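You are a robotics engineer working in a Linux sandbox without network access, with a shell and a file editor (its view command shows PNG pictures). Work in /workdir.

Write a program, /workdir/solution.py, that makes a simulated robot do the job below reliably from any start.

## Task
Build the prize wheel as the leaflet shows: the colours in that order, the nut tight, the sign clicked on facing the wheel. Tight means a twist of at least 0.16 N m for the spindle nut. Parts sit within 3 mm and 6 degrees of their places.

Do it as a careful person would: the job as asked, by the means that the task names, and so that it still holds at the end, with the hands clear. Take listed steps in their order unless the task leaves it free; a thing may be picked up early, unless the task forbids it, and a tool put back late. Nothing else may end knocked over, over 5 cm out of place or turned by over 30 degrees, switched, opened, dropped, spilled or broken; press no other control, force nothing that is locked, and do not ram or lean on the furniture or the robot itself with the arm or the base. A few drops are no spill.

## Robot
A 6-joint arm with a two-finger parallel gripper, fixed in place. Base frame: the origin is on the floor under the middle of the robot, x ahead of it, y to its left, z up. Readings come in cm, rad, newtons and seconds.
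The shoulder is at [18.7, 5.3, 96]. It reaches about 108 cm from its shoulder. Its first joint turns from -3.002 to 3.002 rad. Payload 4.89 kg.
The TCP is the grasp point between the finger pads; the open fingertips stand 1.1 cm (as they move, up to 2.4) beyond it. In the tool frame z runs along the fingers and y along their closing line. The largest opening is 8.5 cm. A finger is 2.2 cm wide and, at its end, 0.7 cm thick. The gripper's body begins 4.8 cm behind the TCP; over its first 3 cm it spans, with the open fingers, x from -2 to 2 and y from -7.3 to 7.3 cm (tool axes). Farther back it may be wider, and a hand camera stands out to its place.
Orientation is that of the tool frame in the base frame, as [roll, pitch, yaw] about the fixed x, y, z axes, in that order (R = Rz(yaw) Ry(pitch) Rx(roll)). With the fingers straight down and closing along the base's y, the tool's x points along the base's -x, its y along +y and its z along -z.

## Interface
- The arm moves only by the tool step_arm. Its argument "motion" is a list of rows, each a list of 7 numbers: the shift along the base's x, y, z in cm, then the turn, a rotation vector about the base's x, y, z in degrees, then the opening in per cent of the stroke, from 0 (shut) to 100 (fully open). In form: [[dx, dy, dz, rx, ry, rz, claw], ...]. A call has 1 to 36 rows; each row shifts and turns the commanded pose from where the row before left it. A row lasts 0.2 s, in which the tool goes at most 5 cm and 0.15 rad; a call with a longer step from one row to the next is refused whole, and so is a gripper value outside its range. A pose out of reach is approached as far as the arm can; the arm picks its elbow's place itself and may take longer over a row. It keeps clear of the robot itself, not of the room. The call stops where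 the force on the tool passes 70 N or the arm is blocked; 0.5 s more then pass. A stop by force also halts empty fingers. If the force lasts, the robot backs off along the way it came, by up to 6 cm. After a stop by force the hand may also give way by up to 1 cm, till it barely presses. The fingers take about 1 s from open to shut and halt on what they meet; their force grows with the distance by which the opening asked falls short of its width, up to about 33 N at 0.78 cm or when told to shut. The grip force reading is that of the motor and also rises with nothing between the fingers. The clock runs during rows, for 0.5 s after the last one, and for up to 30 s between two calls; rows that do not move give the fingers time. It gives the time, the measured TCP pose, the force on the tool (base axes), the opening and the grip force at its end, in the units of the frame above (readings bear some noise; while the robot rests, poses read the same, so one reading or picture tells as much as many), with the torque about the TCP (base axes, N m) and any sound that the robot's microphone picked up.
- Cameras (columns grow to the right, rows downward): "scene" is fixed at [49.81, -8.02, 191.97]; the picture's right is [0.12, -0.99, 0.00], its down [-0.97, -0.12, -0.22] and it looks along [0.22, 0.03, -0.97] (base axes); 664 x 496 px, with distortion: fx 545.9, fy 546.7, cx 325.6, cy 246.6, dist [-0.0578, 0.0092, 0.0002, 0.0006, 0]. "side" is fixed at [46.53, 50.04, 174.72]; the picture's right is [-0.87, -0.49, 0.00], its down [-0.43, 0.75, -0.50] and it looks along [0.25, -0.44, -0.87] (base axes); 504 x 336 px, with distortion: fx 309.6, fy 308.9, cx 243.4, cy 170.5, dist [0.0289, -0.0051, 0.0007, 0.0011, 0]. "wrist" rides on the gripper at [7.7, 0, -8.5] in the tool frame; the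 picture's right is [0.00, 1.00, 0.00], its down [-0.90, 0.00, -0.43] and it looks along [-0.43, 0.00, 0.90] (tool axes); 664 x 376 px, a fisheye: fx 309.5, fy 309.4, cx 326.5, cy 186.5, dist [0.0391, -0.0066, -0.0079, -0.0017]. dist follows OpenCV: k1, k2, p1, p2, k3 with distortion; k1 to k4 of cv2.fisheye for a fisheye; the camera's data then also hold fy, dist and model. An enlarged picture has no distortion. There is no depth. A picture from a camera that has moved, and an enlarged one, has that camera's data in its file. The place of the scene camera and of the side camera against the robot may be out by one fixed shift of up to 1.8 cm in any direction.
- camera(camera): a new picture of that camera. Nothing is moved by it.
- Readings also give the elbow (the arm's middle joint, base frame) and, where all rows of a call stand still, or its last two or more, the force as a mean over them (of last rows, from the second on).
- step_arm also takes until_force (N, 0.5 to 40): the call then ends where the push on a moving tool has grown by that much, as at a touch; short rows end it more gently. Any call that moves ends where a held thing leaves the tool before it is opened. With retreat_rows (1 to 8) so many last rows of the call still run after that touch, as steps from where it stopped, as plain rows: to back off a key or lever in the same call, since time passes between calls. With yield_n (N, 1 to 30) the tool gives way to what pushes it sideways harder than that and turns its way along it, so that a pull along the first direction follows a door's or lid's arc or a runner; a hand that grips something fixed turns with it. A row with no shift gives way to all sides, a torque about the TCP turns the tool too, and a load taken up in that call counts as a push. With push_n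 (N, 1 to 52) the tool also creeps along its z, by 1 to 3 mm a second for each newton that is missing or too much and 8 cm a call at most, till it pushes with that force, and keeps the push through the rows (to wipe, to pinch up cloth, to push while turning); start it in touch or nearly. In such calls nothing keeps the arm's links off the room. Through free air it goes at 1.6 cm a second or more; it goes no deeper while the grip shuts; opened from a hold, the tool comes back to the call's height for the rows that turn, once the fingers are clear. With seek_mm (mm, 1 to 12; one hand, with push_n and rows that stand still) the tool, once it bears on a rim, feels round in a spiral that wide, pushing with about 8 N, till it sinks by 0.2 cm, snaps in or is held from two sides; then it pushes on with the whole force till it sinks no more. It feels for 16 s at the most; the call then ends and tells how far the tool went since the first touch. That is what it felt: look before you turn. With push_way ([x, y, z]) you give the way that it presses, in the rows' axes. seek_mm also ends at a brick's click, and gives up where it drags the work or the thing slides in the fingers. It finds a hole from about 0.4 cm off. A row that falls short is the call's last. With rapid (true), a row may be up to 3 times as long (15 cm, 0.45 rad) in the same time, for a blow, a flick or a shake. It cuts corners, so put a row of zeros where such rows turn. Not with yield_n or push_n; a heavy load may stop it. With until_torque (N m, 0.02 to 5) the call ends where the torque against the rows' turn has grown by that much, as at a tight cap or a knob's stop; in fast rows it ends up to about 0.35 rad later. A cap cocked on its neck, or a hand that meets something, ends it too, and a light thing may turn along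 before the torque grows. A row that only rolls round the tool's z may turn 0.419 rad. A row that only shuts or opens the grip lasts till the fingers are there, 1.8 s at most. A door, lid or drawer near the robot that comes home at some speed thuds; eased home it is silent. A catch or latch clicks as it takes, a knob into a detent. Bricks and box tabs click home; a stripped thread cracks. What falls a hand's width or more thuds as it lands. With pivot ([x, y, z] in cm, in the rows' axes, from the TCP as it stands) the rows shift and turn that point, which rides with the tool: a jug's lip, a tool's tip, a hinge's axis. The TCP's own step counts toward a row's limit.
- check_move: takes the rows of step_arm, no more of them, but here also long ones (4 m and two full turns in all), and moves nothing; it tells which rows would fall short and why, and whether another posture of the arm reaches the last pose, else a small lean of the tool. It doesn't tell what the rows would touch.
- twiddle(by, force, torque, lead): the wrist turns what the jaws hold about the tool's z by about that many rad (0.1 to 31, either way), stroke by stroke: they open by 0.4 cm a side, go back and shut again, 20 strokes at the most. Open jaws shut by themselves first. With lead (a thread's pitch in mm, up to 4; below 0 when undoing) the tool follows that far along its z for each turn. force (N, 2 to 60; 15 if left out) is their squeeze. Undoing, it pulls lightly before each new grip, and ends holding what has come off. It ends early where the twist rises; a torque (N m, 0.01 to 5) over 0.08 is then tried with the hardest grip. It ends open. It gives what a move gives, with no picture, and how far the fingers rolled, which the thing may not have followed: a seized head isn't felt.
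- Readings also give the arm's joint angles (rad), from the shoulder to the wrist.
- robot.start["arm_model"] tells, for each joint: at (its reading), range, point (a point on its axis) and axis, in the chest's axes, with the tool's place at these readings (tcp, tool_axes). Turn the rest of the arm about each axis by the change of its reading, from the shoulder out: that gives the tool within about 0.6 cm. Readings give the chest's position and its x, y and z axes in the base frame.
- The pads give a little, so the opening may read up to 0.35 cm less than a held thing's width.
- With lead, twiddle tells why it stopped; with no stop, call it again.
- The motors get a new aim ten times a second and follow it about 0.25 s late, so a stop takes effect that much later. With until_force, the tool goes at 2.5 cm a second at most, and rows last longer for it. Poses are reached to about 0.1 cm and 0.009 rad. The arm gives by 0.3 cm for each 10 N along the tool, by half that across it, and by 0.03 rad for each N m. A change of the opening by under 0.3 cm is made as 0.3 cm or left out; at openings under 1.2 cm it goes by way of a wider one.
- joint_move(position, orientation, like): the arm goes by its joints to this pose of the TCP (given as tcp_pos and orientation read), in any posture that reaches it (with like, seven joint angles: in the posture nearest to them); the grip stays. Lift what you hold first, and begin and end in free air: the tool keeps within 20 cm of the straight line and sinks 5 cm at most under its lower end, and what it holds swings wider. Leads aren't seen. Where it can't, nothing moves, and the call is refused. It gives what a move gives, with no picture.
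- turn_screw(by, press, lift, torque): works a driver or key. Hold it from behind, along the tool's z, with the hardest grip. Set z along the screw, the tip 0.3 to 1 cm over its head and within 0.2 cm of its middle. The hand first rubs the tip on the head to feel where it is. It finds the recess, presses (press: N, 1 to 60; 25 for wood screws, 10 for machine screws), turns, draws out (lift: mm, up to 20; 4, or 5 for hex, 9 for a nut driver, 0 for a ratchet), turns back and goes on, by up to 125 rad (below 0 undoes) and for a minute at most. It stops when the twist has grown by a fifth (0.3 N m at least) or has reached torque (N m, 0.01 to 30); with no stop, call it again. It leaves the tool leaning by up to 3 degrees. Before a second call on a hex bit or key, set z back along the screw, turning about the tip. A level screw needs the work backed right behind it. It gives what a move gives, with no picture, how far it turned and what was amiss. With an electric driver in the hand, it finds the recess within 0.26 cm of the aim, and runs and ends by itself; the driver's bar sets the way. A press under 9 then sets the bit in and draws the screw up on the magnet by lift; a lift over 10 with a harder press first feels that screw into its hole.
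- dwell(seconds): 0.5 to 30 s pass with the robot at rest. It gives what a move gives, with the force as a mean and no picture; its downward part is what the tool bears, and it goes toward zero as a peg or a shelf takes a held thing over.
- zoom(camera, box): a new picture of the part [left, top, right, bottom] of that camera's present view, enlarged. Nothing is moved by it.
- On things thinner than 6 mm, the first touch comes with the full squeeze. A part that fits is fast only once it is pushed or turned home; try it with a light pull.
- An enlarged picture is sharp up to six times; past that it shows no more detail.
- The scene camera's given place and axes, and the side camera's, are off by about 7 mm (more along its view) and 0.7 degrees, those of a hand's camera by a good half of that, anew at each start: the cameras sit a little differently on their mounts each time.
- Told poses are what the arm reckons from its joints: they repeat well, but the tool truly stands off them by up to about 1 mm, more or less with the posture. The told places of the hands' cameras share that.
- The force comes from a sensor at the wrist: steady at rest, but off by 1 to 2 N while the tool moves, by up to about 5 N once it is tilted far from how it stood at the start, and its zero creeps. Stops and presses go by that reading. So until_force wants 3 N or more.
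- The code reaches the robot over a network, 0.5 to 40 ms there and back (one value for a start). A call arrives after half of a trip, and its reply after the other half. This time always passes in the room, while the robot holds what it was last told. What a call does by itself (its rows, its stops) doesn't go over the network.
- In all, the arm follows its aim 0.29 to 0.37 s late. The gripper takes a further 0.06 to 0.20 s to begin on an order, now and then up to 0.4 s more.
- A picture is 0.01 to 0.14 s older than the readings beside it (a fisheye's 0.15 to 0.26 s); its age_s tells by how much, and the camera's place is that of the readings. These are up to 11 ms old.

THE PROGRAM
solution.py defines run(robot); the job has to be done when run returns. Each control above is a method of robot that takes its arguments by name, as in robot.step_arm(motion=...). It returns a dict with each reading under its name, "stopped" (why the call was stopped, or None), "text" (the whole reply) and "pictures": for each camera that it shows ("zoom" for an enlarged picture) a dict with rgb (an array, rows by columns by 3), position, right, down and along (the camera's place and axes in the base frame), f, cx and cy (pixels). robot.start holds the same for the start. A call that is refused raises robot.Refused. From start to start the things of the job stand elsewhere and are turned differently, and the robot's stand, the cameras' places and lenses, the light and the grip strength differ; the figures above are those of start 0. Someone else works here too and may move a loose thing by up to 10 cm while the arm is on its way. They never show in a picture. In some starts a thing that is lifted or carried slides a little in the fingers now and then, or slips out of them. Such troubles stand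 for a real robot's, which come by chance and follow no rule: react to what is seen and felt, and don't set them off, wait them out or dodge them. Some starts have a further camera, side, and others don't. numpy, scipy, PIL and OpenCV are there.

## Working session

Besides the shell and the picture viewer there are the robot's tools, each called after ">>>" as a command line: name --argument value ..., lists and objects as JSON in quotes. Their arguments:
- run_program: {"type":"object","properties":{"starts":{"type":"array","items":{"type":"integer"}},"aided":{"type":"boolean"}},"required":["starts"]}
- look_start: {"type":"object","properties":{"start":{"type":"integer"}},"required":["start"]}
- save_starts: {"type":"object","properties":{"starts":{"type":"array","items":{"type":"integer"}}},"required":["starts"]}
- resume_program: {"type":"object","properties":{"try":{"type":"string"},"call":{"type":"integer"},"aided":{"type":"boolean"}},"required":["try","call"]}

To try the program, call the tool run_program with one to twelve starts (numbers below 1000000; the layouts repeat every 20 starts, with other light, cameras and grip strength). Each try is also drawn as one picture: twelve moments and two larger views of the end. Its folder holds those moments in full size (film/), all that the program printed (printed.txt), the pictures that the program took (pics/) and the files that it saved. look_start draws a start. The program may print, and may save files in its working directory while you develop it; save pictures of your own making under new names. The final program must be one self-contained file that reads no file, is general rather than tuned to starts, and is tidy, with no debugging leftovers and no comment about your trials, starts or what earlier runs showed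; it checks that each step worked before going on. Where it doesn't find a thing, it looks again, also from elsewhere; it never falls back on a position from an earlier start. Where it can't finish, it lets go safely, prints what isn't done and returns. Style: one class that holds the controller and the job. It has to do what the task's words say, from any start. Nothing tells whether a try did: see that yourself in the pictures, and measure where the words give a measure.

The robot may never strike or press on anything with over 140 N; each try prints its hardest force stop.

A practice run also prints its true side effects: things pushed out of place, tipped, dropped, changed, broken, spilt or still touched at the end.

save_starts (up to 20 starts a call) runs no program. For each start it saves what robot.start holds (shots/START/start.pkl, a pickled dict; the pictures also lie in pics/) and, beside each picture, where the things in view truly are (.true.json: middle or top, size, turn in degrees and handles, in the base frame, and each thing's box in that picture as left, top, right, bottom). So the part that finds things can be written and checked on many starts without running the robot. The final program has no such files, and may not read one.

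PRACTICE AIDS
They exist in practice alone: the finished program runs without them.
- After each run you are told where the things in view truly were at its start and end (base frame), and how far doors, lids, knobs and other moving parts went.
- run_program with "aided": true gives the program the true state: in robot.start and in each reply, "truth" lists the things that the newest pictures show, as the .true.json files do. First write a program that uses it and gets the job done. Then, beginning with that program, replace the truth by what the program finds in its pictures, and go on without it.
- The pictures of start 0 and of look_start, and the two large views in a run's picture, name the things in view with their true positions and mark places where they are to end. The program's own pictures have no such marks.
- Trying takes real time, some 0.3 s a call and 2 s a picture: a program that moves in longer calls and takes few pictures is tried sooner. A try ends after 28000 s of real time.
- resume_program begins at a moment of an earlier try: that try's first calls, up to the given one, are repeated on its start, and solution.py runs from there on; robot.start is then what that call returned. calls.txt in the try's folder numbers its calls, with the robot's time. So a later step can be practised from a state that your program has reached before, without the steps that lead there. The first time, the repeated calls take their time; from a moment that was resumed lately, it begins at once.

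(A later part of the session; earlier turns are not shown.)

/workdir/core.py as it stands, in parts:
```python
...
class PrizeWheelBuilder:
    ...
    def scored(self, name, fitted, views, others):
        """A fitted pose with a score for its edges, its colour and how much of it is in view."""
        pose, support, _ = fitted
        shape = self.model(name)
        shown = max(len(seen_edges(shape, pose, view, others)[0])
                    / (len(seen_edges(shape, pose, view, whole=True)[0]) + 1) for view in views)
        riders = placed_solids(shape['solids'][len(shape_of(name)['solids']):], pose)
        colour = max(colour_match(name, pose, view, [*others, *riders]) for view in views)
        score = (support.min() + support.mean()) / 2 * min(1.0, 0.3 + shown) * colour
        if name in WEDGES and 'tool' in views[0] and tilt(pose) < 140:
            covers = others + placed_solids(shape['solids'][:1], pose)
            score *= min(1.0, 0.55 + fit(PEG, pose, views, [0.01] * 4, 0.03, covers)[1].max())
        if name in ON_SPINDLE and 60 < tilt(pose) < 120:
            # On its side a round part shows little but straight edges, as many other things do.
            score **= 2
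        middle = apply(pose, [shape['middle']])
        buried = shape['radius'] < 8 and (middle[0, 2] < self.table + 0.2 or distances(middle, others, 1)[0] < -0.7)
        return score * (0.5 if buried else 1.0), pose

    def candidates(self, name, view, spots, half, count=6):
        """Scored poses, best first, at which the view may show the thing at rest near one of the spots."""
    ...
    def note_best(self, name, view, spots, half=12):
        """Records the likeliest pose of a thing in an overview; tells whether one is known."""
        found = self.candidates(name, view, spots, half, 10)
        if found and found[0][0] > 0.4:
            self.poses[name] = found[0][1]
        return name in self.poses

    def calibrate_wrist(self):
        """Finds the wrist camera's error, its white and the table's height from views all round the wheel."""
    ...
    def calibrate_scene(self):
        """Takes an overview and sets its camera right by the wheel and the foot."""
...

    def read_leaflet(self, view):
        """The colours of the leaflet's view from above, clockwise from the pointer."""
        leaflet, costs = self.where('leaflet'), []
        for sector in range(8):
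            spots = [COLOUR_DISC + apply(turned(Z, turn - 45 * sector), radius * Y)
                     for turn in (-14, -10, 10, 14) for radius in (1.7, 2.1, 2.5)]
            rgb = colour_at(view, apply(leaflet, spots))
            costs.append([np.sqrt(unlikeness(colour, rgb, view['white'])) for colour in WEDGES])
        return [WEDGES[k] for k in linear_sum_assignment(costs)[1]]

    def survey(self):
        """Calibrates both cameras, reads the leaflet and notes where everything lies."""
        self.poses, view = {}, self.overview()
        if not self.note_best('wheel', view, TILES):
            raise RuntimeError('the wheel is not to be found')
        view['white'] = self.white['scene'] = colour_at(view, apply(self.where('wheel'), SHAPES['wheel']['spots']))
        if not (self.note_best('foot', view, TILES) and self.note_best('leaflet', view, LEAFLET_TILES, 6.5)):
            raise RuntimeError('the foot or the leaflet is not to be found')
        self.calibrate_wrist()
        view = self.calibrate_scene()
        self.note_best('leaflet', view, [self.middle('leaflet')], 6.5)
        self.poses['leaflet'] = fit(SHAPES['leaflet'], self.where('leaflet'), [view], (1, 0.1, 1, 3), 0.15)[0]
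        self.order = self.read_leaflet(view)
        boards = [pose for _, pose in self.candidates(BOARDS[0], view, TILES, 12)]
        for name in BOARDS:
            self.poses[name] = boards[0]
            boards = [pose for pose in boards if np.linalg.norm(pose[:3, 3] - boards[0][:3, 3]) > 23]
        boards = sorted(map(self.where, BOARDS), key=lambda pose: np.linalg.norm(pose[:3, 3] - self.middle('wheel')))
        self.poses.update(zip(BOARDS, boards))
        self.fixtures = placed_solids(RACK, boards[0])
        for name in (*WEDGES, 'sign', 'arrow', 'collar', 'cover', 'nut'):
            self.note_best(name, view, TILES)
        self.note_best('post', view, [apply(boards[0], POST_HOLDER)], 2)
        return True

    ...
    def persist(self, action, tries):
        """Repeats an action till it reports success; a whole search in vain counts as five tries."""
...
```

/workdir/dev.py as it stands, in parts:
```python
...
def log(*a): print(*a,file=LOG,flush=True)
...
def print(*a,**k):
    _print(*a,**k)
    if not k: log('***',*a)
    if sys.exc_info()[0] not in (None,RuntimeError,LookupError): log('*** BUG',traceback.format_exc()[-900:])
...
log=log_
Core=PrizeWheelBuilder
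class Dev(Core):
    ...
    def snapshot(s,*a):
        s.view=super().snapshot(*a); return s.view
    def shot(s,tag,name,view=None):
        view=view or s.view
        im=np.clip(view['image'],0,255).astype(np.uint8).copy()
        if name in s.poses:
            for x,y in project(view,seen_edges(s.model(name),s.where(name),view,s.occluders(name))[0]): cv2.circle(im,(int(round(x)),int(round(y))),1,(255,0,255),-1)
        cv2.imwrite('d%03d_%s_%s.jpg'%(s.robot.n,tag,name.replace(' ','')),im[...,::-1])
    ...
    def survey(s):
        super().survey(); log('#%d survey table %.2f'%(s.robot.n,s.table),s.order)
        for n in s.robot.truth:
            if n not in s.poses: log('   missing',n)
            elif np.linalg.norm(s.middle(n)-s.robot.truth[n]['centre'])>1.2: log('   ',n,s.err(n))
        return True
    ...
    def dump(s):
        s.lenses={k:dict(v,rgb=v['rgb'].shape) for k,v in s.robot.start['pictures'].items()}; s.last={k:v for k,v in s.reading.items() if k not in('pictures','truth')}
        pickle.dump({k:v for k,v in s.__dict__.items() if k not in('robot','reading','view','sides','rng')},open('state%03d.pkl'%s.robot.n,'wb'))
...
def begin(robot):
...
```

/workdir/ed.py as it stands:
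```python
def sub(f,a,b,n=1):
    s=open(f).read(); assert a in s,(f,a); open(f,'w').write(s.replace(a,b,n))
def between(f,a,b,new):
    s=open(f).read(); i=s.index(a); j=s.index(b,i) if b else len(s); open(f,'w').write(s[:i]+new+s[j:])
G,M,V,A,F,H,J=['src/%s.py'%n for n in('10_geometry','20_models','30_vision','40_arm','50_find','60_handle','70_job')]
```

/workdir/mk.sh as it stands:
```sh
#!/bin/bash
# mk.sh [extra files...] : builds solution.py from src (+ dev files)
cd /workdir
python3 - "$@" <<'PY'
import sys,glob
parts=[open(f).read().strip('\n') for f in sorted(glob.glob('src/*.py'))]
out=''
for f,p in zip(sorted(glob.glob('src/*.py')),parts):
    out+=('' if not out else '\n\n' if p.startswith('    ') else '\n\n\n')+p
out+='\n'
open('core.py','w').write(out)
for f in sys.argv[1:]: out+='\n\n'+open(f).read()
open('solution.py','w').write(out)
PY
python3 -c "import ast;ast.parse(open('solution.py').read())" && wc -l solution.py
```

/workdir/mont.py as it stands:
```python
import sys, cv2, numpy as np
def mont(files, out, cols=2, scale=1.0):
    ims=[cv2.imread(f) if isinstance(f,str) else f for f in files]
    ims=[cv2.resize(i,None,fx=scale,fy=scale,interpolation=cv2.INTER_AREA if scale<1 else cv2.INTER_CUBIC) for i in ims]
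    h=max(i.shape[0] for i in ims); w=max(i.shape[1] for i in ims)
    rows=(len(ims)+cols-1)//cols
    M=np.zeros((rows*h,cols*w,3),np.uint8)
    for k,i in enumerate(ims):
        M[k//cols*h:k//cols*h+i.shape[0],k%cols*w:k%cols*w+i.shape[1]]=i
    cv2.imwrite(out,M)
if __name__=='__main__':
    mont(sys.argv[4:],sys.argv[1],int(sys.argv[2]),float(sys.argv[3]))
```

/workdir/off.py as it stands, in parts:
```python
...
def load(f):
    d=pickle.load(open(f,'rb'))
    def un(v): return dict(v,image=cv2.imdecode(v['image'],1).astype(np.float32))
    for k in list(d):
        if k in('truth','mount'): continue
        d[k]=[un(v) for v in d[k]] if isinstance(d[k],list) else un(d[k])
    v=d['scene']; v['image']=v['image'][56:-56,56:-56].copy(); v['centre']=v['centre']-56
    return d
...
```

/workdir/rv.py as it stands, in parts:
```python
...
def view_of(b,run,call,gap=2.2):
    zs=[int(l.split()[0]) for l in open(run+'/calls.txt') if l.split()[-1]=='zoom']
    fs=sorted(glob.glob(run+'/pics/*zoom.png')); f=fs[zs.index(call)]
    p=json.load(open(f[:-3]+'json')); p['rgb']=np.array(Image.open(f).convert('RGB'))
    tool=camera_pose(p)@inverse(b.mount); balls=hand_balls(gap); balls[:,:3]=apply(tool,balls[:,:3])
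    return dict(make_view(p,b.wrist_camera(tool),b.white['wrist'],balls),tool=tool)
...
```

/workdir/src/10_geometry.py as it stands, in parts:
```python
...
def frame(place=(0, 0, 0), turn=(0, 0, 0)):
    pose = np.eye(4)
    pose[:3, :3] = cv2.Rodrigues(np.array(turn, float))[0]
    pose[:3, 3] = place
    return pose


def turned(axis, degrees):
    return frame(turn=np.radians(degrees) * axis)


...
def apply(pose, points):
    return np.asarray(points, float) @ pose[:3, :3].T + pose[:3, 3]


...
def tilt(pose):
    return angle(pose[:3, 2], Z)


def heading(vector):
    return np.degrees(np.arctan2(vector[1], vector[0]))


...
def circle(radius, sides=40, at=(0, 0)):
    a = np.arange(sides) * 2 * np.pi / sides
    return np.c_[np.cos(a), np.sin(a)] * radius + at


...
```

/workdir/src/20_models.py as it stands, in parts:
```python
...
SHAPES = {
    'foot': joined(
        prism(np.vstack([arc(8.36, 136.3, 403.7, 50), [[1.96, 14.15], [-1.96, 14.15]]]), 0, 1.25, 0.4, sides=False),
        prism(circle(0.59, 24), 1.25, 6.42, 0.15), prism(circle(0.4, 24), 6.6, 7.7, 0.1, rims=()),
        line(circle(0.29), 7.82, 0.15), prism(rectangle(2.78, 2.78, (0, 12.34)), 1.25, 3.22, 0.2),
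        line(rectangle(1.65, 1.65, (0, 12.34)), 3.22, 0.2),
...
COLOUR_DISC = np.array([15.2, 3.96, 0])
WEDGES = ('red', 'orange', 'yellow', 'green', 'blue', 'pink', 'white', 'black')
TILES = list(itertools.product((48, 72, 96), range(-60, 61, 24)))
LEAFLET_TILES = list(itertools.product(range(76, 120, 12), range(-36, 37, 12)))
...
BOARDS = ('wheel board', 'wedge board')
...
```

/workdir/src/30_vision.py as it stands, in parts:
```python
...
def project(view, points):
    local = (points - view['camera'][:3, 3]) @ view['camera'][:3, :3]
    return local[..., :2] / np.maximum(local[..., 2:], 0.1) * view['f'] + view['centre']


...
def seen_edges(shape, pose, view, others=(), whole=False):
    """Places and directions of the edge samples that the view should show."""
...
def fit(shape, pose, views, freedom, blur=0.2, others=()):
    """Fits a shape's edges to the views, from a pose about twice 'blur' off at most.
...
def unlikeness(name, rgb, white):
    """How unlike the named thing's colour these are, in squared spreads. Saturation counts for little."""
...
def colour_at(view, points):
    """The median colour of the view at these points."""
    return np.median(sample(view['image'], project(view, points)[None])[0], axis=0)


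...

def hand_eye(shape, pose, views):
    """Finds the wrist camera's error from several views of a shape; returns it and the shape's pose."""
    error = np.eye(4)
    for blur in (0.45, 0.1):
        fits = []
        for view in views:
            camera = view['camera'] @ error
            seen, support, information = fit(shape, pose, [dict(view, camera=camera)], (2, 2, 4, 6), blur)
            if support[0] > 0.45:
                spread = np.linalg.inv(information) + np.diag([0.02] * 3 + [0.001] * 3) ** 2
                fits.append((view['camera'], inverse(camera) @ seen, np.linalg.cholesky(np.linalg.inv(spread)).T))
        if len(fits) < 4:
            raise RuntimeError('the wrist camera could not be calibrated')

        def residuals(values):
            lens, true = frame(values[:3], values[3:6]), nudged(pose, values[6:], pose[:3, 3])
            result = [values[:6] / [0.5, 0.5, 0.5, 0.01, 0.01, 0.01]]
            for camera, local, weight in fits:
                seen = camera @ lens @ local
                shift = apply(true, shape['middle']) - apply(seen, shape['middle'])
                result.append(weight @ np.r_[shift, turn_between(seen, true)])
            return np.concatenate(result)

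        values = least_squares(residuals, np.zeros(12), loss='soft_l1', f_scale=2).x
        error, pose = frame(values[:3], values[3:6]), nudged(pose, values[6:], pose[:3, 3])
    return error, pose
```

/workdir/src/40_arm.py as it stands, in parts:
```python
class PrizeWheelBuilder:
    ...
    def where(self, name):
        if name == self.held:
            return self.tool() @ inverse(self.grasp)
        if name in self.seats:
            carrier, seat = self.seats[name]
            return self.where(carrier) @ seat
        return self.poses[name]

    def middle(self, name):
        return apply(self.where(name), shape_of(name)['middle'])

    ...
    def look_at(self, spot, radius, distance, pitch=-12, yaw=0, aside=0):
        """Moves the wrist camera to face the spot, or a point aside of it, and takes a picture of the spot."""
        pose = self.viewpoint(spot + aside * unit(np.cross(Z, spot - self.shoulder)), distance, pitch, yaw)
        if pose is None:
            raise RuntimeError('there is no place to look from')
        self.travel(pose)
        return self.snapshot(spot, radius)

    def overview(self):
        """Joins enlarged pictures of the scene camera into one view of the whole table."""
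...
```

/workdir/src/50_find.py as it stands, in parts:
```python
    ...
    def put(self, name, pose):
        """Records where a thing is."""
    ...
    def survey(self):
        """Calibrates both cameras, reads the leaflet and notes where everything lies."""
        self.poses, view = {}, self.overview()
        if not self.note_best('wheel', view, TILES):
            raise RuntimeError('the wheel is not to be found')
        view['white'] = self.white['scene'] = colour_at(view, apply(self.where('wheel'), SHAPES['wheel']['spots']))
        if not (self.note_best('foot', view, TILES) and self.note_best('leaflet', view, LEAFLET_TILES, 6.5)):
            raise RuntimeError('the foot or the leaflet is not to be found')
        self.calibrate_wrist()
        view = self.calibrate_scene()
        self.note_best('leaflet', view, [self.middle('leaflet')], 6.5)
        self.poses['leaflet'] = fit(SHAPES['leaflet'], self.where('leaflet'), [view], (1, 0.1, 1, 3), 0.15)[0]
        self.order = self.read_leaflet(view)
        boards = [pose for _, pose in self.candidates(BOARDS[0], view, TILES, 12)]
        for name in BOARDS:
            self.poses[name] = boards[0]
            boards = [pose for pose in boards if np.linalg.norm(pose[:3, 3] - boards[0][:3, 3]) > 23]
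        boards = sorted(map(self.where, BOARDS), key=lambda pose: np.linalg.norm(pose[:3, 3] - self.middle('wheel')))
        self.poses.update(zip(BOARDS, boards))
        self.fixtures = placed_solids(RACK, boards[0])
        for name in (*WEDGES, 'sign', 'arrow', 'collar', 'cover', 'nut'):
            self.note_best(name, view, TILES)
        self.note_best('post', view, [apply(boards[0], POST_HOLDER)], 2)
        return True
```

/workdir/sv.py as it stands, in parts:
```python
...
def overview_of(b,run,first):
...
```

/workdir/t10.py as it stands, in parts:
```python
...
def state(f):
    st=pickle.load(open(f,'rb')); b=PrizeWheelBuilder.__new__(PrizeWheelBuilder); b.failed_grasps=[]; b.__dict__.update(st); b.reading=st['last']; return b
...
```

```bash
cd /workdir; ./mk.sh >/dev/null; cat > t35.py <<'E'
from sv import *
run='runs/047_start25'; b=state(run+'/state043.pkl'); v=overview_of(b,run,35)
im=v['image'].astype(np.uint8).copy(); p=b.where('leaflet'); print(p,b.middle('leaflet'))
for x,y in project(v,seen_edges(SHAPES['leaflet'],p,v)[0]): cv2.circle(im,(int(x),int(y)),2,(255,0,255),-1)
cv2.imwrite('a.jpg',cv2.resize(im[...,::-1],None,fx=.6,fy=.6,interpolation=cv2.INTER_AREA))
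b.poses.pop('leaflet')
for sc,p in b.candidates('leaflet',v,LEAFLET_TILES,6.5,10): print('%.2f'%sc,apply(p,SHAPES['leaflet']['middle']),heading(p[:3,0]))
for f in sorted(glob.glob('shots/*/pics/000_scene.true.json')):
    d=json.load(open(f)); d=d if isinstance(d,list) else d.get('things',d)
    print(f[6:8],[(t['centre'],t['yaw'],t.get('box')) for t in d if 'leaf' in t['name']],[t['centre'] for t in d if 'foot' in t['name']])
E
python3 t35.py
```

```text
[[-0.06  0.5  -0.86 87.82]
 [-1.   -0.04  0.05 13.41]
 [-0.01  0.87  0.5  75.49]
 [ 0.    0.    0.    1.  ]] [95.45 12.85 88.39]
0.58 [94.87  2.75 88.14] -93.71243161465415
0.52 [95.52 12.85 88.14] -93.76852947476357
0.45 [94.22 -7.26 88.14] -93.7350657608927
0.19 [89.17 -5.41 88.14] -125.86955556554545
0.18 [101.64  -7.98  88.14] -78.82548149531554
0.17 [ 90.68 -16.64  88.14] -104.05348929791204
0.12 [ 81.13 -14.91  88.14] -91.64085308968242
0.12 [71.38 17.67 88.14] -103.42682815059223
0/ [] [[79.9, -1.4, 78.9]]
1/ [] [[66.4, 0.4, 78.9]]
10 [] [[66.2, -3.8, 78.9]]
11 [] [[75.9, -2.9, 78.9]]
12 [] [[59.4, -7.1, 78.9]]
13 [] [[72.7, 7.2, 78.9]]
14 [] [[74.9, 8.5, 78.9]]
15 [] [[69.6, -0.1, 78.9]]
16 [] [[77.0, -2.4, 78.9]]
17 [] [[62.1, -10.5, 78.9]]
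18 [] [[64.4, -6.0, 78.9]]
19 [] [[75.7, -8.1, 78.9]]
2/ [] [[70.0, 0.1, 78.9]]
3/ [] [[65.0, -4.0, 78.9]]
4/ [] [[62.9, 1.9, 78.9]]
5/ [] [[71.0, -4.8, 78.9]]
6/ [] [[80.6, -1.4, 78.9]]
7/ [] [[72.0, -11.3, 78.9]]
8/ [] [[70.1, -14.4, 78.9]]
9/ [] [[69.6, 3.4, 78.9]]
```

View /workdir/a.jpg

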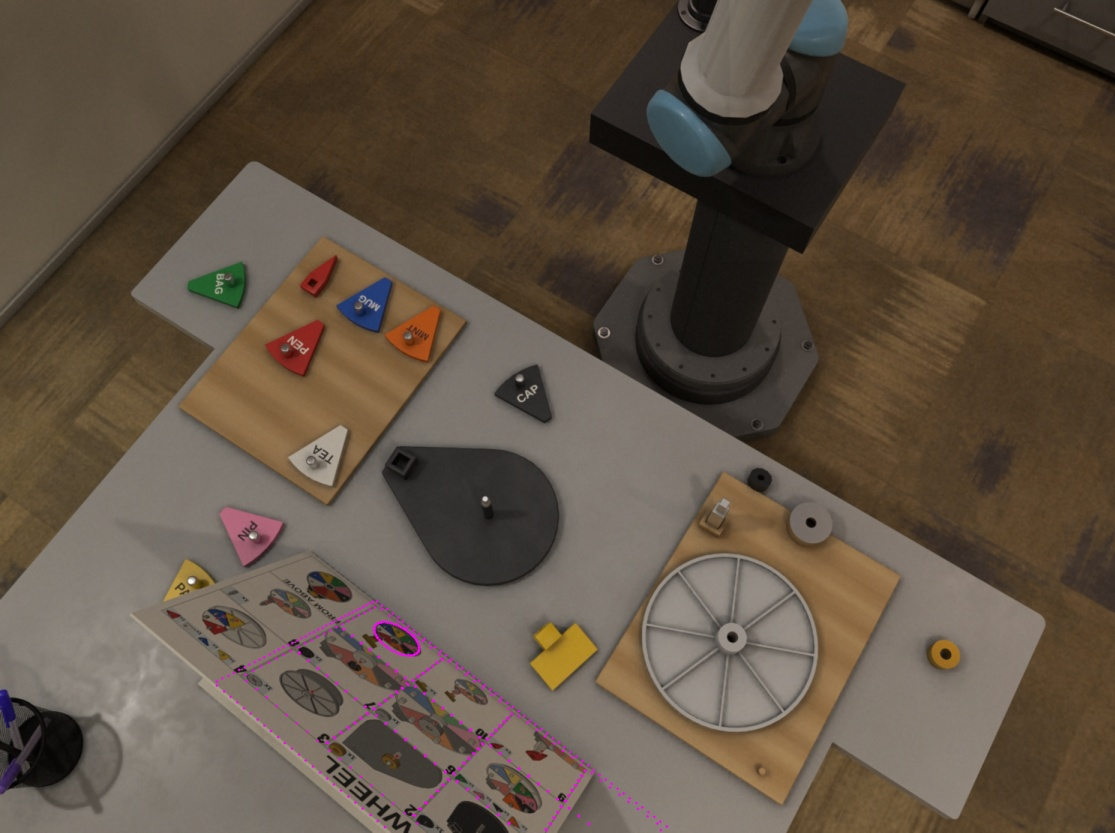

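```bash
cd /workdir; python3 - <<'E'
from ed import *
sub(F,"if name in WEDGES and 'tool' in views[0] and tilt(pose) < 140:","if name in WEDGES and 'tool' in views[0]:")
between(F,"    def read_leaflet(self, view):","    def survey(self):",'''    def read_leaflet(self):
        """Measures the leaflet from the front, where its repeating panels can't be mixed up, and reads its colours."""
        shape = SHAPES['leaflet']
        for pitch in (40, 28, 50):
            views = [self.look_at(self.middle('leaflet'), 30, 44, pitch)]
            fits = [fit(shape, self.where('leaflet') @ frame(aside * X), views, (2, 0.7, 1, 3), 0.6)
                    for aside in np.arange(-12, 13, 1.5)]
            self.poses['leaflet'] = max(fits, key=lambda result: result[1][0])[0]
            views.append(self.snapshot(apply(self.where('leaflet'), COLOUR_DISC), 6))
            pose, support, _ = fit(shape, self.where('leaflet'), views, (1, 0.7, 1, 3), 0.2)
            colours, doubt = sector_colours(views[1], pose, colour_at(views[0], apply(pose, shape['spots'])))
            log('LEAF',np.array(sorted({round(f[1][0],2) for f in fits})[::-1][:6]),support,colours,doubt.round(1),self.middle('leaflet')); self.poses['leaflet']=pose; self.shot('leaf','leaflet',views[0]); self.shot('leaf2','leaflet',views[1])
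            return colours
        raise RuntimeError('the leaflet could not be read')

''')
sub(F,"""        self.calibrate_wrist()
        view = self.calibrate_scene()
""","""        self.order = self.read_leaflet()
        self.calibrate_wrist()
        view = self.calibrate_scene()
""")
sub(F,"        self.order = self.read_leaflet(view)\n","")
sub(V,"def hand_eye(",'''def sector_colours(view, leaflet, paper):
    """The colours of the leaflet's view from above, clockwise from the pointer, and how unlike the worst one is."""
    costs = []
    for sector in range(8):
        spots = [COLOUR_DISC + apply(turned(Z, turn - 45 * sector), radius * Y)
                 for turn in (-14, -10, 10, 14) for radius in (1.7, 2.1, 2.5)]
        rgb = colour_at(view, apply(leaflet, spots))
        costs.append([np.sqrt(unlikeness(colour, rgb, paper)) for colour in WEDGES])
    sectors, colours = linear_sum_assignment(costs)
    return [WEDGES[k] for k in colours], np.array(costs)[sectors, colours]


def hand_eye(''')
E
cat > e28.py <<'E'
def run(robot):
    b=begin(robot); view=b.overview(); b.note_best('wheel',view,TILES)
    view['white']=b.white['scene']=colour_at(view, apply(b.where('wheel'), SHAPES['wheel']['spots']))
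    b.note_best('leaflet', view, LEAFLET_TILES, 6.5); log(b.middle('leaflet')); b.dump(); b.read_leaflet()
E
./mk.sh dev.py e28.py
```

```text
1783 solution.py
```

>>> run_program --starts '[25,27,28,29]' --aided true

```text
start 25: the program ran to its end; ended at 23 s after 14 calls; force stops 0; side effects: none; picture: runs/048_start25/film.png
truly, at the start (base frame, cm): prize wheel foot middle [71.0, -4.8, 78.9], turned -177.0 degrees; bearing collar middle [56.3, 51.1, 75.8], turned -156.0 degrees; spinning wheel middle [68.3, 29.7, 77.4], turned -90.0 degrees; red prize wedge middle [65.1, -35.2, 77.3], turned -96.0 degrees; white prize wedge middle [75.2, -23.3, 77.3], turned -90.0 degrees; blue prize wedge middle [55.2, -31.2, 77.3], turned -90.0 degrees; yellow prize wedge middle [98.6, -26.6, 76.4], turned 79.0 degrees; green prize wedge middle [64.2, -50.6, 76.4], turned 34.0 degrees; pink prize wedge middle [88.2, -25.8, 76.4], turned -5.0 degrees; black prize wedge middle [55.1, -6.2, 76.4], turned 160.0 degrees; orange prize wedge middle [55.2, -23.3, 77.3], turned -90.0 degrees; hub cover middle [51.3, 31.1, 76.9], turned -178.0 degrees; pointer post middle [57.0, 21.4, 80.2], turned -90.0 degrees; pointer arrow middle [55.5, -39.1, 76.5], turned -90.0 degrees; spindle nut middle [49.3, 23.5, 75.9], turned 165.0 degrees; prize wheel sign middle [79.7, 13.8, 76.0], turned 164.0 degrees
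truly, at the end (base frame, cm): prize wheel foot middle [71.0, -4.8, 78.9], turned -177.0 degrees; bearing collar middle [56.3, 51.1, 75.8], turned -156.0 degrees; spinning wheel middle [68.3, 29.7, 77.4], turned -90.0 degrees; red prize wedge middle [65.1, -35.2, 77.3], turned -96.0 degrees; white prize wedge middle [75.2, -23.3, 77.3], turned -90.0 degrees; blue prize wedge middle [55.2, -31.2, 77.3], turned -90.0 degrees; yellow prize wedge middle [98.6, -26.6, 76.4], turned 79.0 degrees; green prize wedge middle [64.2, -50.6, 76.4], turned 34.0 degrees; pink prize wedge middle [88.2, -25.8, 76.4], turned -5.0 degrees; black prize wedge middle [55.1, -6.2, 76.4], turned 160.0 degrees; orange prize wedge middle [55.2, -23.3, 77.3], turned -90.0 degrees; hub cover middle [51.3, 31.1, 76.9], turned -178.0 degrees; pointer post middle [57.0, 21.4, 80.2], turned -90.0 degrees; pointer arrow middle [55.5, -39.1, 76.5], turned -90.0 degrees; spindle nut middle [49.3, 23.5, 75.9], turned 165.0 degrees; prize wheel sign middle [79.7, 13.8, 76.0], turned 164.0 degrees

start 27: the program ran to its end; ended at 25 s after 15 calls; force stops 0; side effects: none; picture: runs/048_start27/film.png
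truly, at the start (base frame, cm): prize wheel foot middle [72.0, -11.3, 78.9], turned -111.0 degrees; bearing collar middle [53.8, 27.8, 75.8], turned 134.0 degrees; spinning wheel middle [73.3, 14.7, 77.4], turned -90.0 degrees; red prize wedge middle [72.5, -45.1, 77.3], turned -93.0 degrees; white prize wedge middle [83.0, -31.5, 77.0], turned -179.0 degrees; blue prize wedge middle [61.8, -49.5, 77.3], turned -179.0 degrees; yellow prize wedge middle [82.1, -53.4, 77.3], turned -93.0 degrees; green prize wedge middle [72.1, -56.9, 77.3], turned -70.0 degrees; pink prize wedge middle [82.5, -45.6, 77.3], turned -93.0 degrees; black prize wedge middle [72.9, -31.6, 77.1], turned 162.0 degrees; orange prize wedge middle [58.0, -30.5, 77.0], turned 42.0 degrees; hub cover middle [70.3, 37.3, 76.0], turned 70.0 degrees; pointer post middle [62.0, 6.4, 80.2], turned -90.0 degrees; pointer arrow middle [68.4, -65.6, 75.6], turned -118.0 degrees; spindle nut middle [54.1, 7.1, 75.7], turned -23.0 degrees; prize wheel sign middle [88.5, 21.2, 76.2], turned -131.0 degrees
truly, at the end (base frame, cm): prize wheel foot middle [72.0, -11.3, 78.9], turned -111.0 degrees; bearing collar middle [53.8, 27.8, 75.8], turned 134.0 degrees; spinning wheel middle [73.3, 14.7, 77.4], turned -90.0 degrees; red prize wedge middle [72.5, -45.1, 77.3], turned -93.0 degrees; white prize wedge middle [83.0, -31.5, 77.0], turned -179.0 degrees; blue prize wedge middle [61.8, -49.5, 77.3], turned -179.0 degrees; yellow prize wedge middle [82.1, -53.4, 77.3], turned -93.0 degrees; green prize wedge middle [72.1, -56.9, 77.3], turned -70.0 degrees; pink prize wedge middle [82.5, -45.6, 77.3], turned -93.0 degrees; black prize wedge middle [72.9, -31.6, 77.1], turned 162.0 degrees; orange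 prize wedge middle [58.0, -30.5, 77.0], turned 42.0 degrees; hub cover middle [70.3, 37.3, 76.0], turned 70.0 degrees; pointer post middle [62.0, 6.4, 80.2], turned -90.0 degrees; pointer arrow middle [68.4, -65.6, 75.6], turned -118.0 degrees; spindle nut middle [54.1, 7.1, 75.7], turned -23.0 degrees; prize wheel sign middle [88.5, 21.2, 76.2], turned -131.0 degrees

start 28: the program ran to its end; ended at 21 s after 13 calls; force stops 0; side effects: none; picture: runs/048_start28/film.png
truly, at the start (base frame, cm): prize wheel foot middle [70.1, -14.4, 78.9], turned -20.0 degrees; bearing collar middle [62.6, 35.2, 75.8], turned 27.0 degrees; spinning wheel middle [68.3, 14.7, 77.4], turned -90.0 degrees; red prize wedge middle [63.4, -51.5, 77.3], turned -13.0 degrees; white prize wedge middle [74.9, -34.1, 77.3], turned 164.0 degrees; blue prize wedge middle [53.4, -64.4, 76.4], turned -32.0 degrees; yellow prize wedge middle [75.2, -55.4, 77.3], turned -94.0 degrees; green prize wedge middle [53.1, -37.6, 77.3], turned -104.0 degrees; pink prize wedge middle [72.9, -45.6, 77.3], turned -89.0 degrees; black prize wedge middle [62.7, -37.9, 77.3], turned -89.0 degrees; orange prize wedge middle [51.3, -18.5, 76.4], turned -111.0 degrees; hub cover middle [52.0, 0.3, 76.0], turned 155.0 degrees; pointer post middle [57.0, 6.4, 80.2], turned -90.0 degrees; pointer arrow middle [51.5, -55.6, 76.5], turned 82.0 degrees; spindle nut middle [48.8, -6.7, 75.7], turned 141.0 degrees; prize wheel sign middle [86.7, 22.5, 76.0], turned -117.0 degrees
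truly, at the end (base frame, cm): prize wheel foot middle [70.1, -14.4, 78.9], turned -20.0 degrees; bearing collar middle [62.6, 35.2, 75.8], turned 27.0 degrees; spinning wheel middle [68.3, 14.7, 77.4], turned -90.0 degrees; red prize wedge middle [63.4, -51.5, 77.3], turned -13.0 degrees; white prize wedge middle [74.9, -34.1, 77.3], turned 164.0 degrees; blue prize wedge middle [53.4, -64.4, 76.4], turned -32.0 degrees; yellow prize wedge middle [75.2, -55.4, 77.3], turned -94.0 degrees; green prize wedge middle [53.1, -37.6, 77.3], turned -104.0 degrees; pink prize wedge middle [72.9, -45.6, 77.3], turned -89.0 degrees; black prize wedge middle [62.7, -37.9, 77.3], turned -89.0 degrees; orange prize wedge middle [51.3, -18.5, 76.4], turned -111.0 degrees; hub cover middle [52.0, 0.3, 76.0], turned 155.0 degrees; pointer post middle [57.0, 6.4, 80.2], turned -90.0 degrees; pointer arrow middle [51.5, -55.6, 76.5], turned 82.0 degrees; spindle nut middle [48.8, -6.7, 75.7], turned 141.0 degrees; prize wheel sign middle [86.7, 22.5, 76.0], turned -117.0 degrees

start 29: the program ran to its end; ended at 21 s after 14 calls; force stops 0; side effects: none; picture: runs/048_start29/film.png
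truly, at the start (base frame, cm): prize wheel foot middle [69.6, 3.4, 78.9], turned 99.0 degrees; bearing collar middle [49.3, 10.3, 75.8], turned 0.0 degrees; spinning wheel middle [68.5, 34.0, 77.4], turned -89.0 degrees; red prize wedge middle [64.3, -26.2, 77.3], turned -87.0 degrees; white prize wedge middle [73.8, -17.7, 77.3], turned -87.0 degrees; blue prize wedge middle [54.3, -26.7, 77.3], turned -87.0 degrees; yellow prize wedge middle [74.7, -33.5, 77.3], turned -87.0 degrees; green prize wedge middle [64.9, -36.8, 77.3], turned 80.0 degrees; pink prize wedge middle [98.6, -26.3, 76.4], turned 174.0 degrees; black prize wedge middle [49.7, 0.5, 76.4], turned -111.0 degrees; orange prize wedge middle [53.7, -42.6, 76.4], turned -133.0 degrees; hub cover middle [48.8, 36.9, 76.5], turned 125.0 degrees; pointer post middle [57.3, 25.5, 80.2], turned -89.0 degrees; pointer arrow middle [48.8, -34.0, 76.3], turned 78.0 degrees; spindle nut middle [48.9, 29.7, 75.7], turned -97.0 degrees; prize wheel sign middle [83.7, 45.6, 76.2], turned 52.0 degrees
truly, at the end (base frame, cm): prize wheel foot middle [69.6, 3.4, 78.9], turned 99.0 degrees; bearing collar middle [49.3, 10.3, 75.8], turned 0.0 degrees; spinning wheel middle [68.5, 34.0, 77.4], turned -89.0 degrees; red prize wedge middle [64.3, -26.2, 77.3], turned -87.0 degrees; white prize wedge middle [73.8, -17.7, 77.3], turned -87.0 degrees; blue prize wedge middle [54.3, -26.7, 77.3], turned -87.0 degrees; yellow prize wedge middle [74.7, -33.5, 77.3], turned -87.0 degrees; green prize wedge middle [64.9, -36.8, 77.3], turned 80.0 degrees; pink prize wedge middle [98.6, -26.3, 76.4], turned 174.0 degrees; black prize wedge middle [49.7, 0.5, 76.4], turned -111.0 degrees; orange prize wedge middle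 [53.7, -42.6, 76.4], turned -133.0 degrees; hub cover middle [48.8, 36.9, 76.5], turned 125.0 degrees; pointer post middle [57.3, 25.5, 80.2], turned -89.0 degrees; pointer arrow middle [48.8, -34.0, 76.3], turned 78.0 degrees; spindle nut middle [48.9, 29.7, 75.7], turned -97.0 degrees; prize wheel sign middle [83.7, 45.6, 76.2], turned 52.0 degrees
```

```bash
cd /workdir; cat runs/048*/log.txt | cut -c1-250; python3 mont.py v/a.jpg 4 0.5 runs/048*/d*leaf_* runs/048*/d*leaf2*
```

```text
[95.7  12.67 88.16]
LEAF [0.72 0.57 0.56 0.5  0.49 0.48] [0.72 0.71] ['red', 'white', 'blue', 'yellow', 'green', 'pink', 'black', 'orange'] [1.3 1.5 1.3 1.4 1.2 1.1 1.5 1.2] [94.77  2.8  88.13]
[101.35 -11.52  88.17]
LEAF [0.72 0.55 0.5  0.49 0.46 0.45] [0.72 0.63] ['red', 'white', 'blue', 'yellow', 'green', 'pink', 'black', 'orange'] [1.4 1.8 1.4 1.5 1.4 1.2 1.5 1.4] [101.6  -11.53  88.29]
[ 93.03 -14.34  88.16]
LEAF [0.73 0.56 0.53 0.5  0.48 0.47] [0.74 0.74] ['red', 'white', 'blue', 'yellow', 'green', 'pink', 'black', 'orange'] [1.2 1.4 1.2 1.2 1.2 1.  1.3 1.1] [ 92.13 -13.65  88.01]
[93.9   9.85 88.15]
LEAF [0.7  0.59 0.53 0.52 0.49 0.48] [0.71 0.74] ['red', 'white', 'blue', 'yellow', 'green', 'pink', 'black', 'orange'] [1.1 1.3 1.1 1.1 1.1 0.9 1.2 1. ] [94.62  8.76 87.7 ]
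```

View /workdir/v/a.jpg

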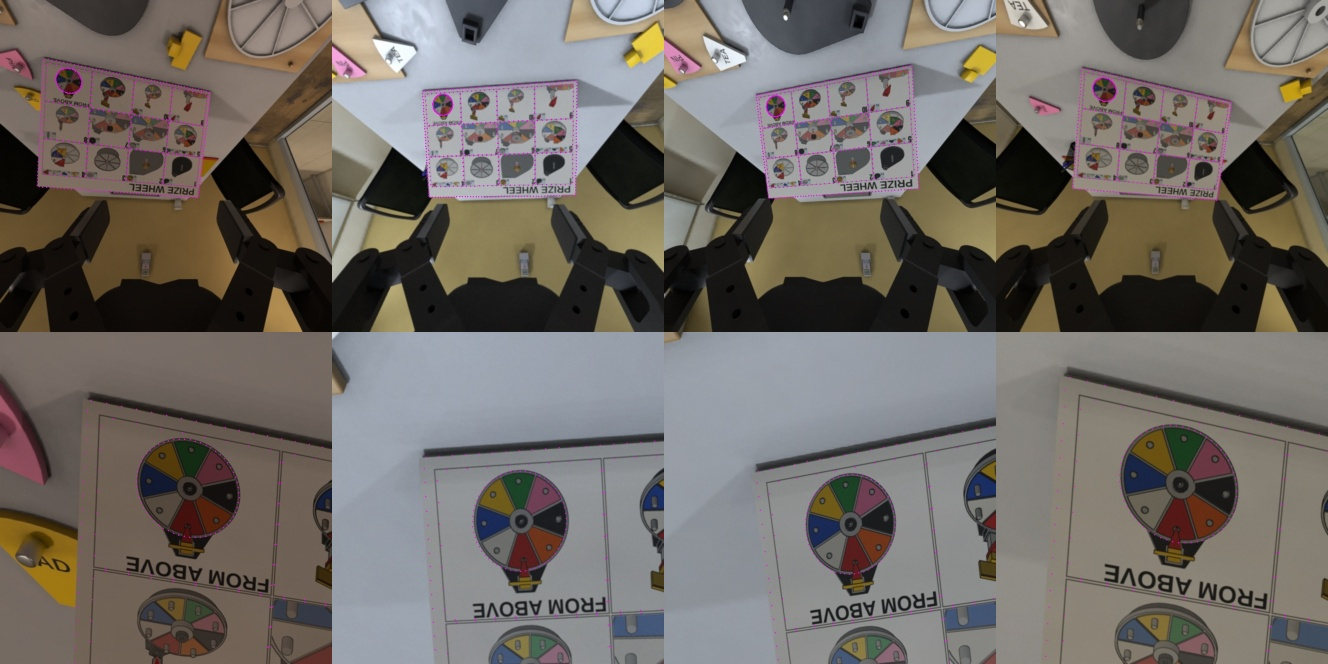

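```bash
cd /workdir; python3 - <<'E'
from ed import *
between(F,"    def read_leaflet(self):","    def survey(self):",'''    def read_leaflet(self, overview):
        """Reads the colours from the front, where the whole leaflet shows and its panels can't be mixed up."""
        shape = SHAPES['leaflet']
        for (_, guess), pitch in zip(self.candidates('leaflet', overview, LEAFLET_TILES, 6.5), (40, 28, 50)):
            self.put('leaflet', guess)
            whole = self.look_at(self.middle('leaflet'), 30, 44, pitch)
            fits = [fit(shape, guess @ frame(aside * X), [whole], (2, 0.7, 1, 3), 0.6)
                    for aside in np.arange(-12, 13, 1.5)]
            pose = max(fits, key=lambda result: result[1][0])[0]
            close = self.snapshot(apply(pose, COLOUR_DISC), 6)
            pose = fit(shape, pose, [whole, close], (1, 0.7, 1, 3), 0.2)[0]
            colours, doubt = sector_colours(close, pose, colour_at(whole, apply(pose, shape['spots'])))
            if doubt < 3.2:
                self.put('leaflet', pose)
                return colours
        raise RuntimeError('the leaflet could not be read')

''')
sub(F,"""        if not (self.note_best('foot', view, TILES) and self.note_best('leaflet', view, LEAFLET_TILES, 6.5)):
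            raise RuntimeError('the foot or the leaflet is not to be found')
        self.order = self.read_leaflet()
""","""        if not self.note_best('foot', view, TILES):
            raise RuntimeError('the foot is not to be found')
        self.order = self.read_leaflet(view)
""")
sub(V,"np.array(costs)[sectors, colours]","np.array(costs)[sectors, colours].max()")
sub('dev.py',"Core=PrizeWheelBuilder","""_sc=sector_colours
def sector_colours(*a):
    r=_sc(*a); log('  leaflet doubt %.1f'%r[1]); return r
Core=PrizeWheelBuilder""")
E
./mk.sh; cat > t36.py <<'E'
from sv import *
for run in sorted(glob.glob('runs/048*')):
    b=state(glob.glob(run+'/state*.pkl')[0]); n=len(open(run+'/calls.txt').readlines()); zs=[int(l.split()[0]) for l in open(run+'/calls.txt') if l.split()[-1]=='zoom']
    w=view_of(b,run,zs[-2],8.5); sh=SHAPES['leaflet']
    fits=sorted([fit(sh,b.where('leaflet')@frame(a*X),[w],(2,.7,1,3),.6) for a in np.arange(-12,13,1.5)],key=lambda f:-f[1][0])
    print(run,[(round(float(f[1][0]),2),round(float(sector_colours(w,f[0],colour_at(w,apply(f[0],sh['spots'])))[1]),1)) for f in fits])
E
python3 t36.py; grep -n "def survey" -A28 src/50_find.py
```

```text
1655 solution.py
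runs/048_start25 [(0.72, 1.4), (0.72, 1.4), (0.57, 4.2), (0.57, 4.2), (0.56, 4.2), (0.5, 10.5), (0.49, 6.1), (0.48, 9.3), (0.47, 5.9), (0.45, 6.4), (0.45, 7.4), (0.44, 8.0), (0.41, 10.4), (0.4, 10.5), (0.4, 10.2), (0.4, 7.3), (0.36, 9.6)]
runs/048_start27 [(0.72, 1.2), (0.72, 1.2), (0.72, 1.2), (0.55, 3.6), (0.55, 3.6), (0.55, 3.6), (0.5, 7.9), (0.5, 7.9), (0.5, 7.9), (0.49, 5.7), (0.46, 8.0), (0.46, 8.7), (0.45, 8.4), (0.45, 7.4), (0.45, 6.1), (0.44, 8.0), (0.41, 7.5)]
runs/048_start28 [(0.73, 1.2), (0.73, 1.2), (0.73, 1.2), (0.56, 4.0), (0.56, 4.1), (0.53, 4.2), (0.53, 7.8), (0.53, 7.8), (0.53, 7.8), (0.5, 5.7), (0.48, 8.7), (0.48, 7.7), (0.47, 9.3), (0.46, 7.7), (0.46, 7.5), (0.46, 7.9), (0.43, 7.2)]
runs/048_start29 [(0.7, 1.3), (0.7, 1.3), (0.7, 1.3), (0.59, 4.0), (0.59, 4.0), (0.59, 4.0), (0.53, 8.1), (0.53, 8.1), (0.52, 5.8), (0.49, 8.5), (0.48, 7.7), (0.46, 7.1), (0.45, 8.0), (0.45, 6.6), (0.45, 8.2), (0.44, 8.2), (0.44, 6.9)]
227:    def survey(self):
228-        """Calibrates both cameras, reads the leaflet and notes where everything lies."""
229-        self.poses, view = {}, self.overview()
230-        if not self.note_best('wheel', view, TILES):
231-            raise RuntimeError('the wheel is not to be found')
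232-        view['white'] = self.white['scene'] = colour_at(view, apply(self.where('wheel'), SHAPES['wheel']['spots']))
233-        if not self.note_best('foot', view, TILES):
234-            raise RuntimeError('the foot is not to be found')
235-        self.order = self.read_leaflet(view)
236-        self.calibrate_wrist()
237-        view = self.calibrate_scene()
238-        self.note_best('leaflet', view, [self.middle('leaflet')], 6.5)
239-        self.poses['leaflet'] = fit(SHAPES['leaflet'], self.where('leaflet'), [view], (1, 0.1, 1, 3), 0.15)[0]
240-        boards = [pose for _, pose in self.candidates(BOARDS[0], view, TILES, 12)]
241-        for name in BOARDS:
242-            self.poses[name] = boards[0]
243-            boards = [pose for pose in boards if np.linalg.norm(pose[:3, 3] - boards[0][:3, 3]) > 23]
244-        boards = sorted(map(self.where, BOARDS), key=lambda pose: np.linalg.norm(pose[:3, 3] - self.middle('wheel')))
245-        self.poses.update(zip(BOARDS, boards))
246-        self.fixtures = placed_solids(RACK, boards[0])
247-        for name in (*WEDGES, 'sign', 'arrow', 'collar', 'cover', 'nut'):
248-            self.note_best(name, view, TILES)
249-        self.note_best('post', view, [apply(boards[0], POST_HOLDER)], 2)
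250-        return True
```

```bash
cd /workdir; cat > e29.py <<'E'
def run(robot):
    b=begin(robot); b.persist(b.survey,3); b.dump(); log('leaflet',b.middle('leaflet'),'boards',b.middle(BOARDS[0]),b.middle(BOARDS[1]))
E
./mk.sh dev.py e29.py
```

```text
1786 solution.py
```

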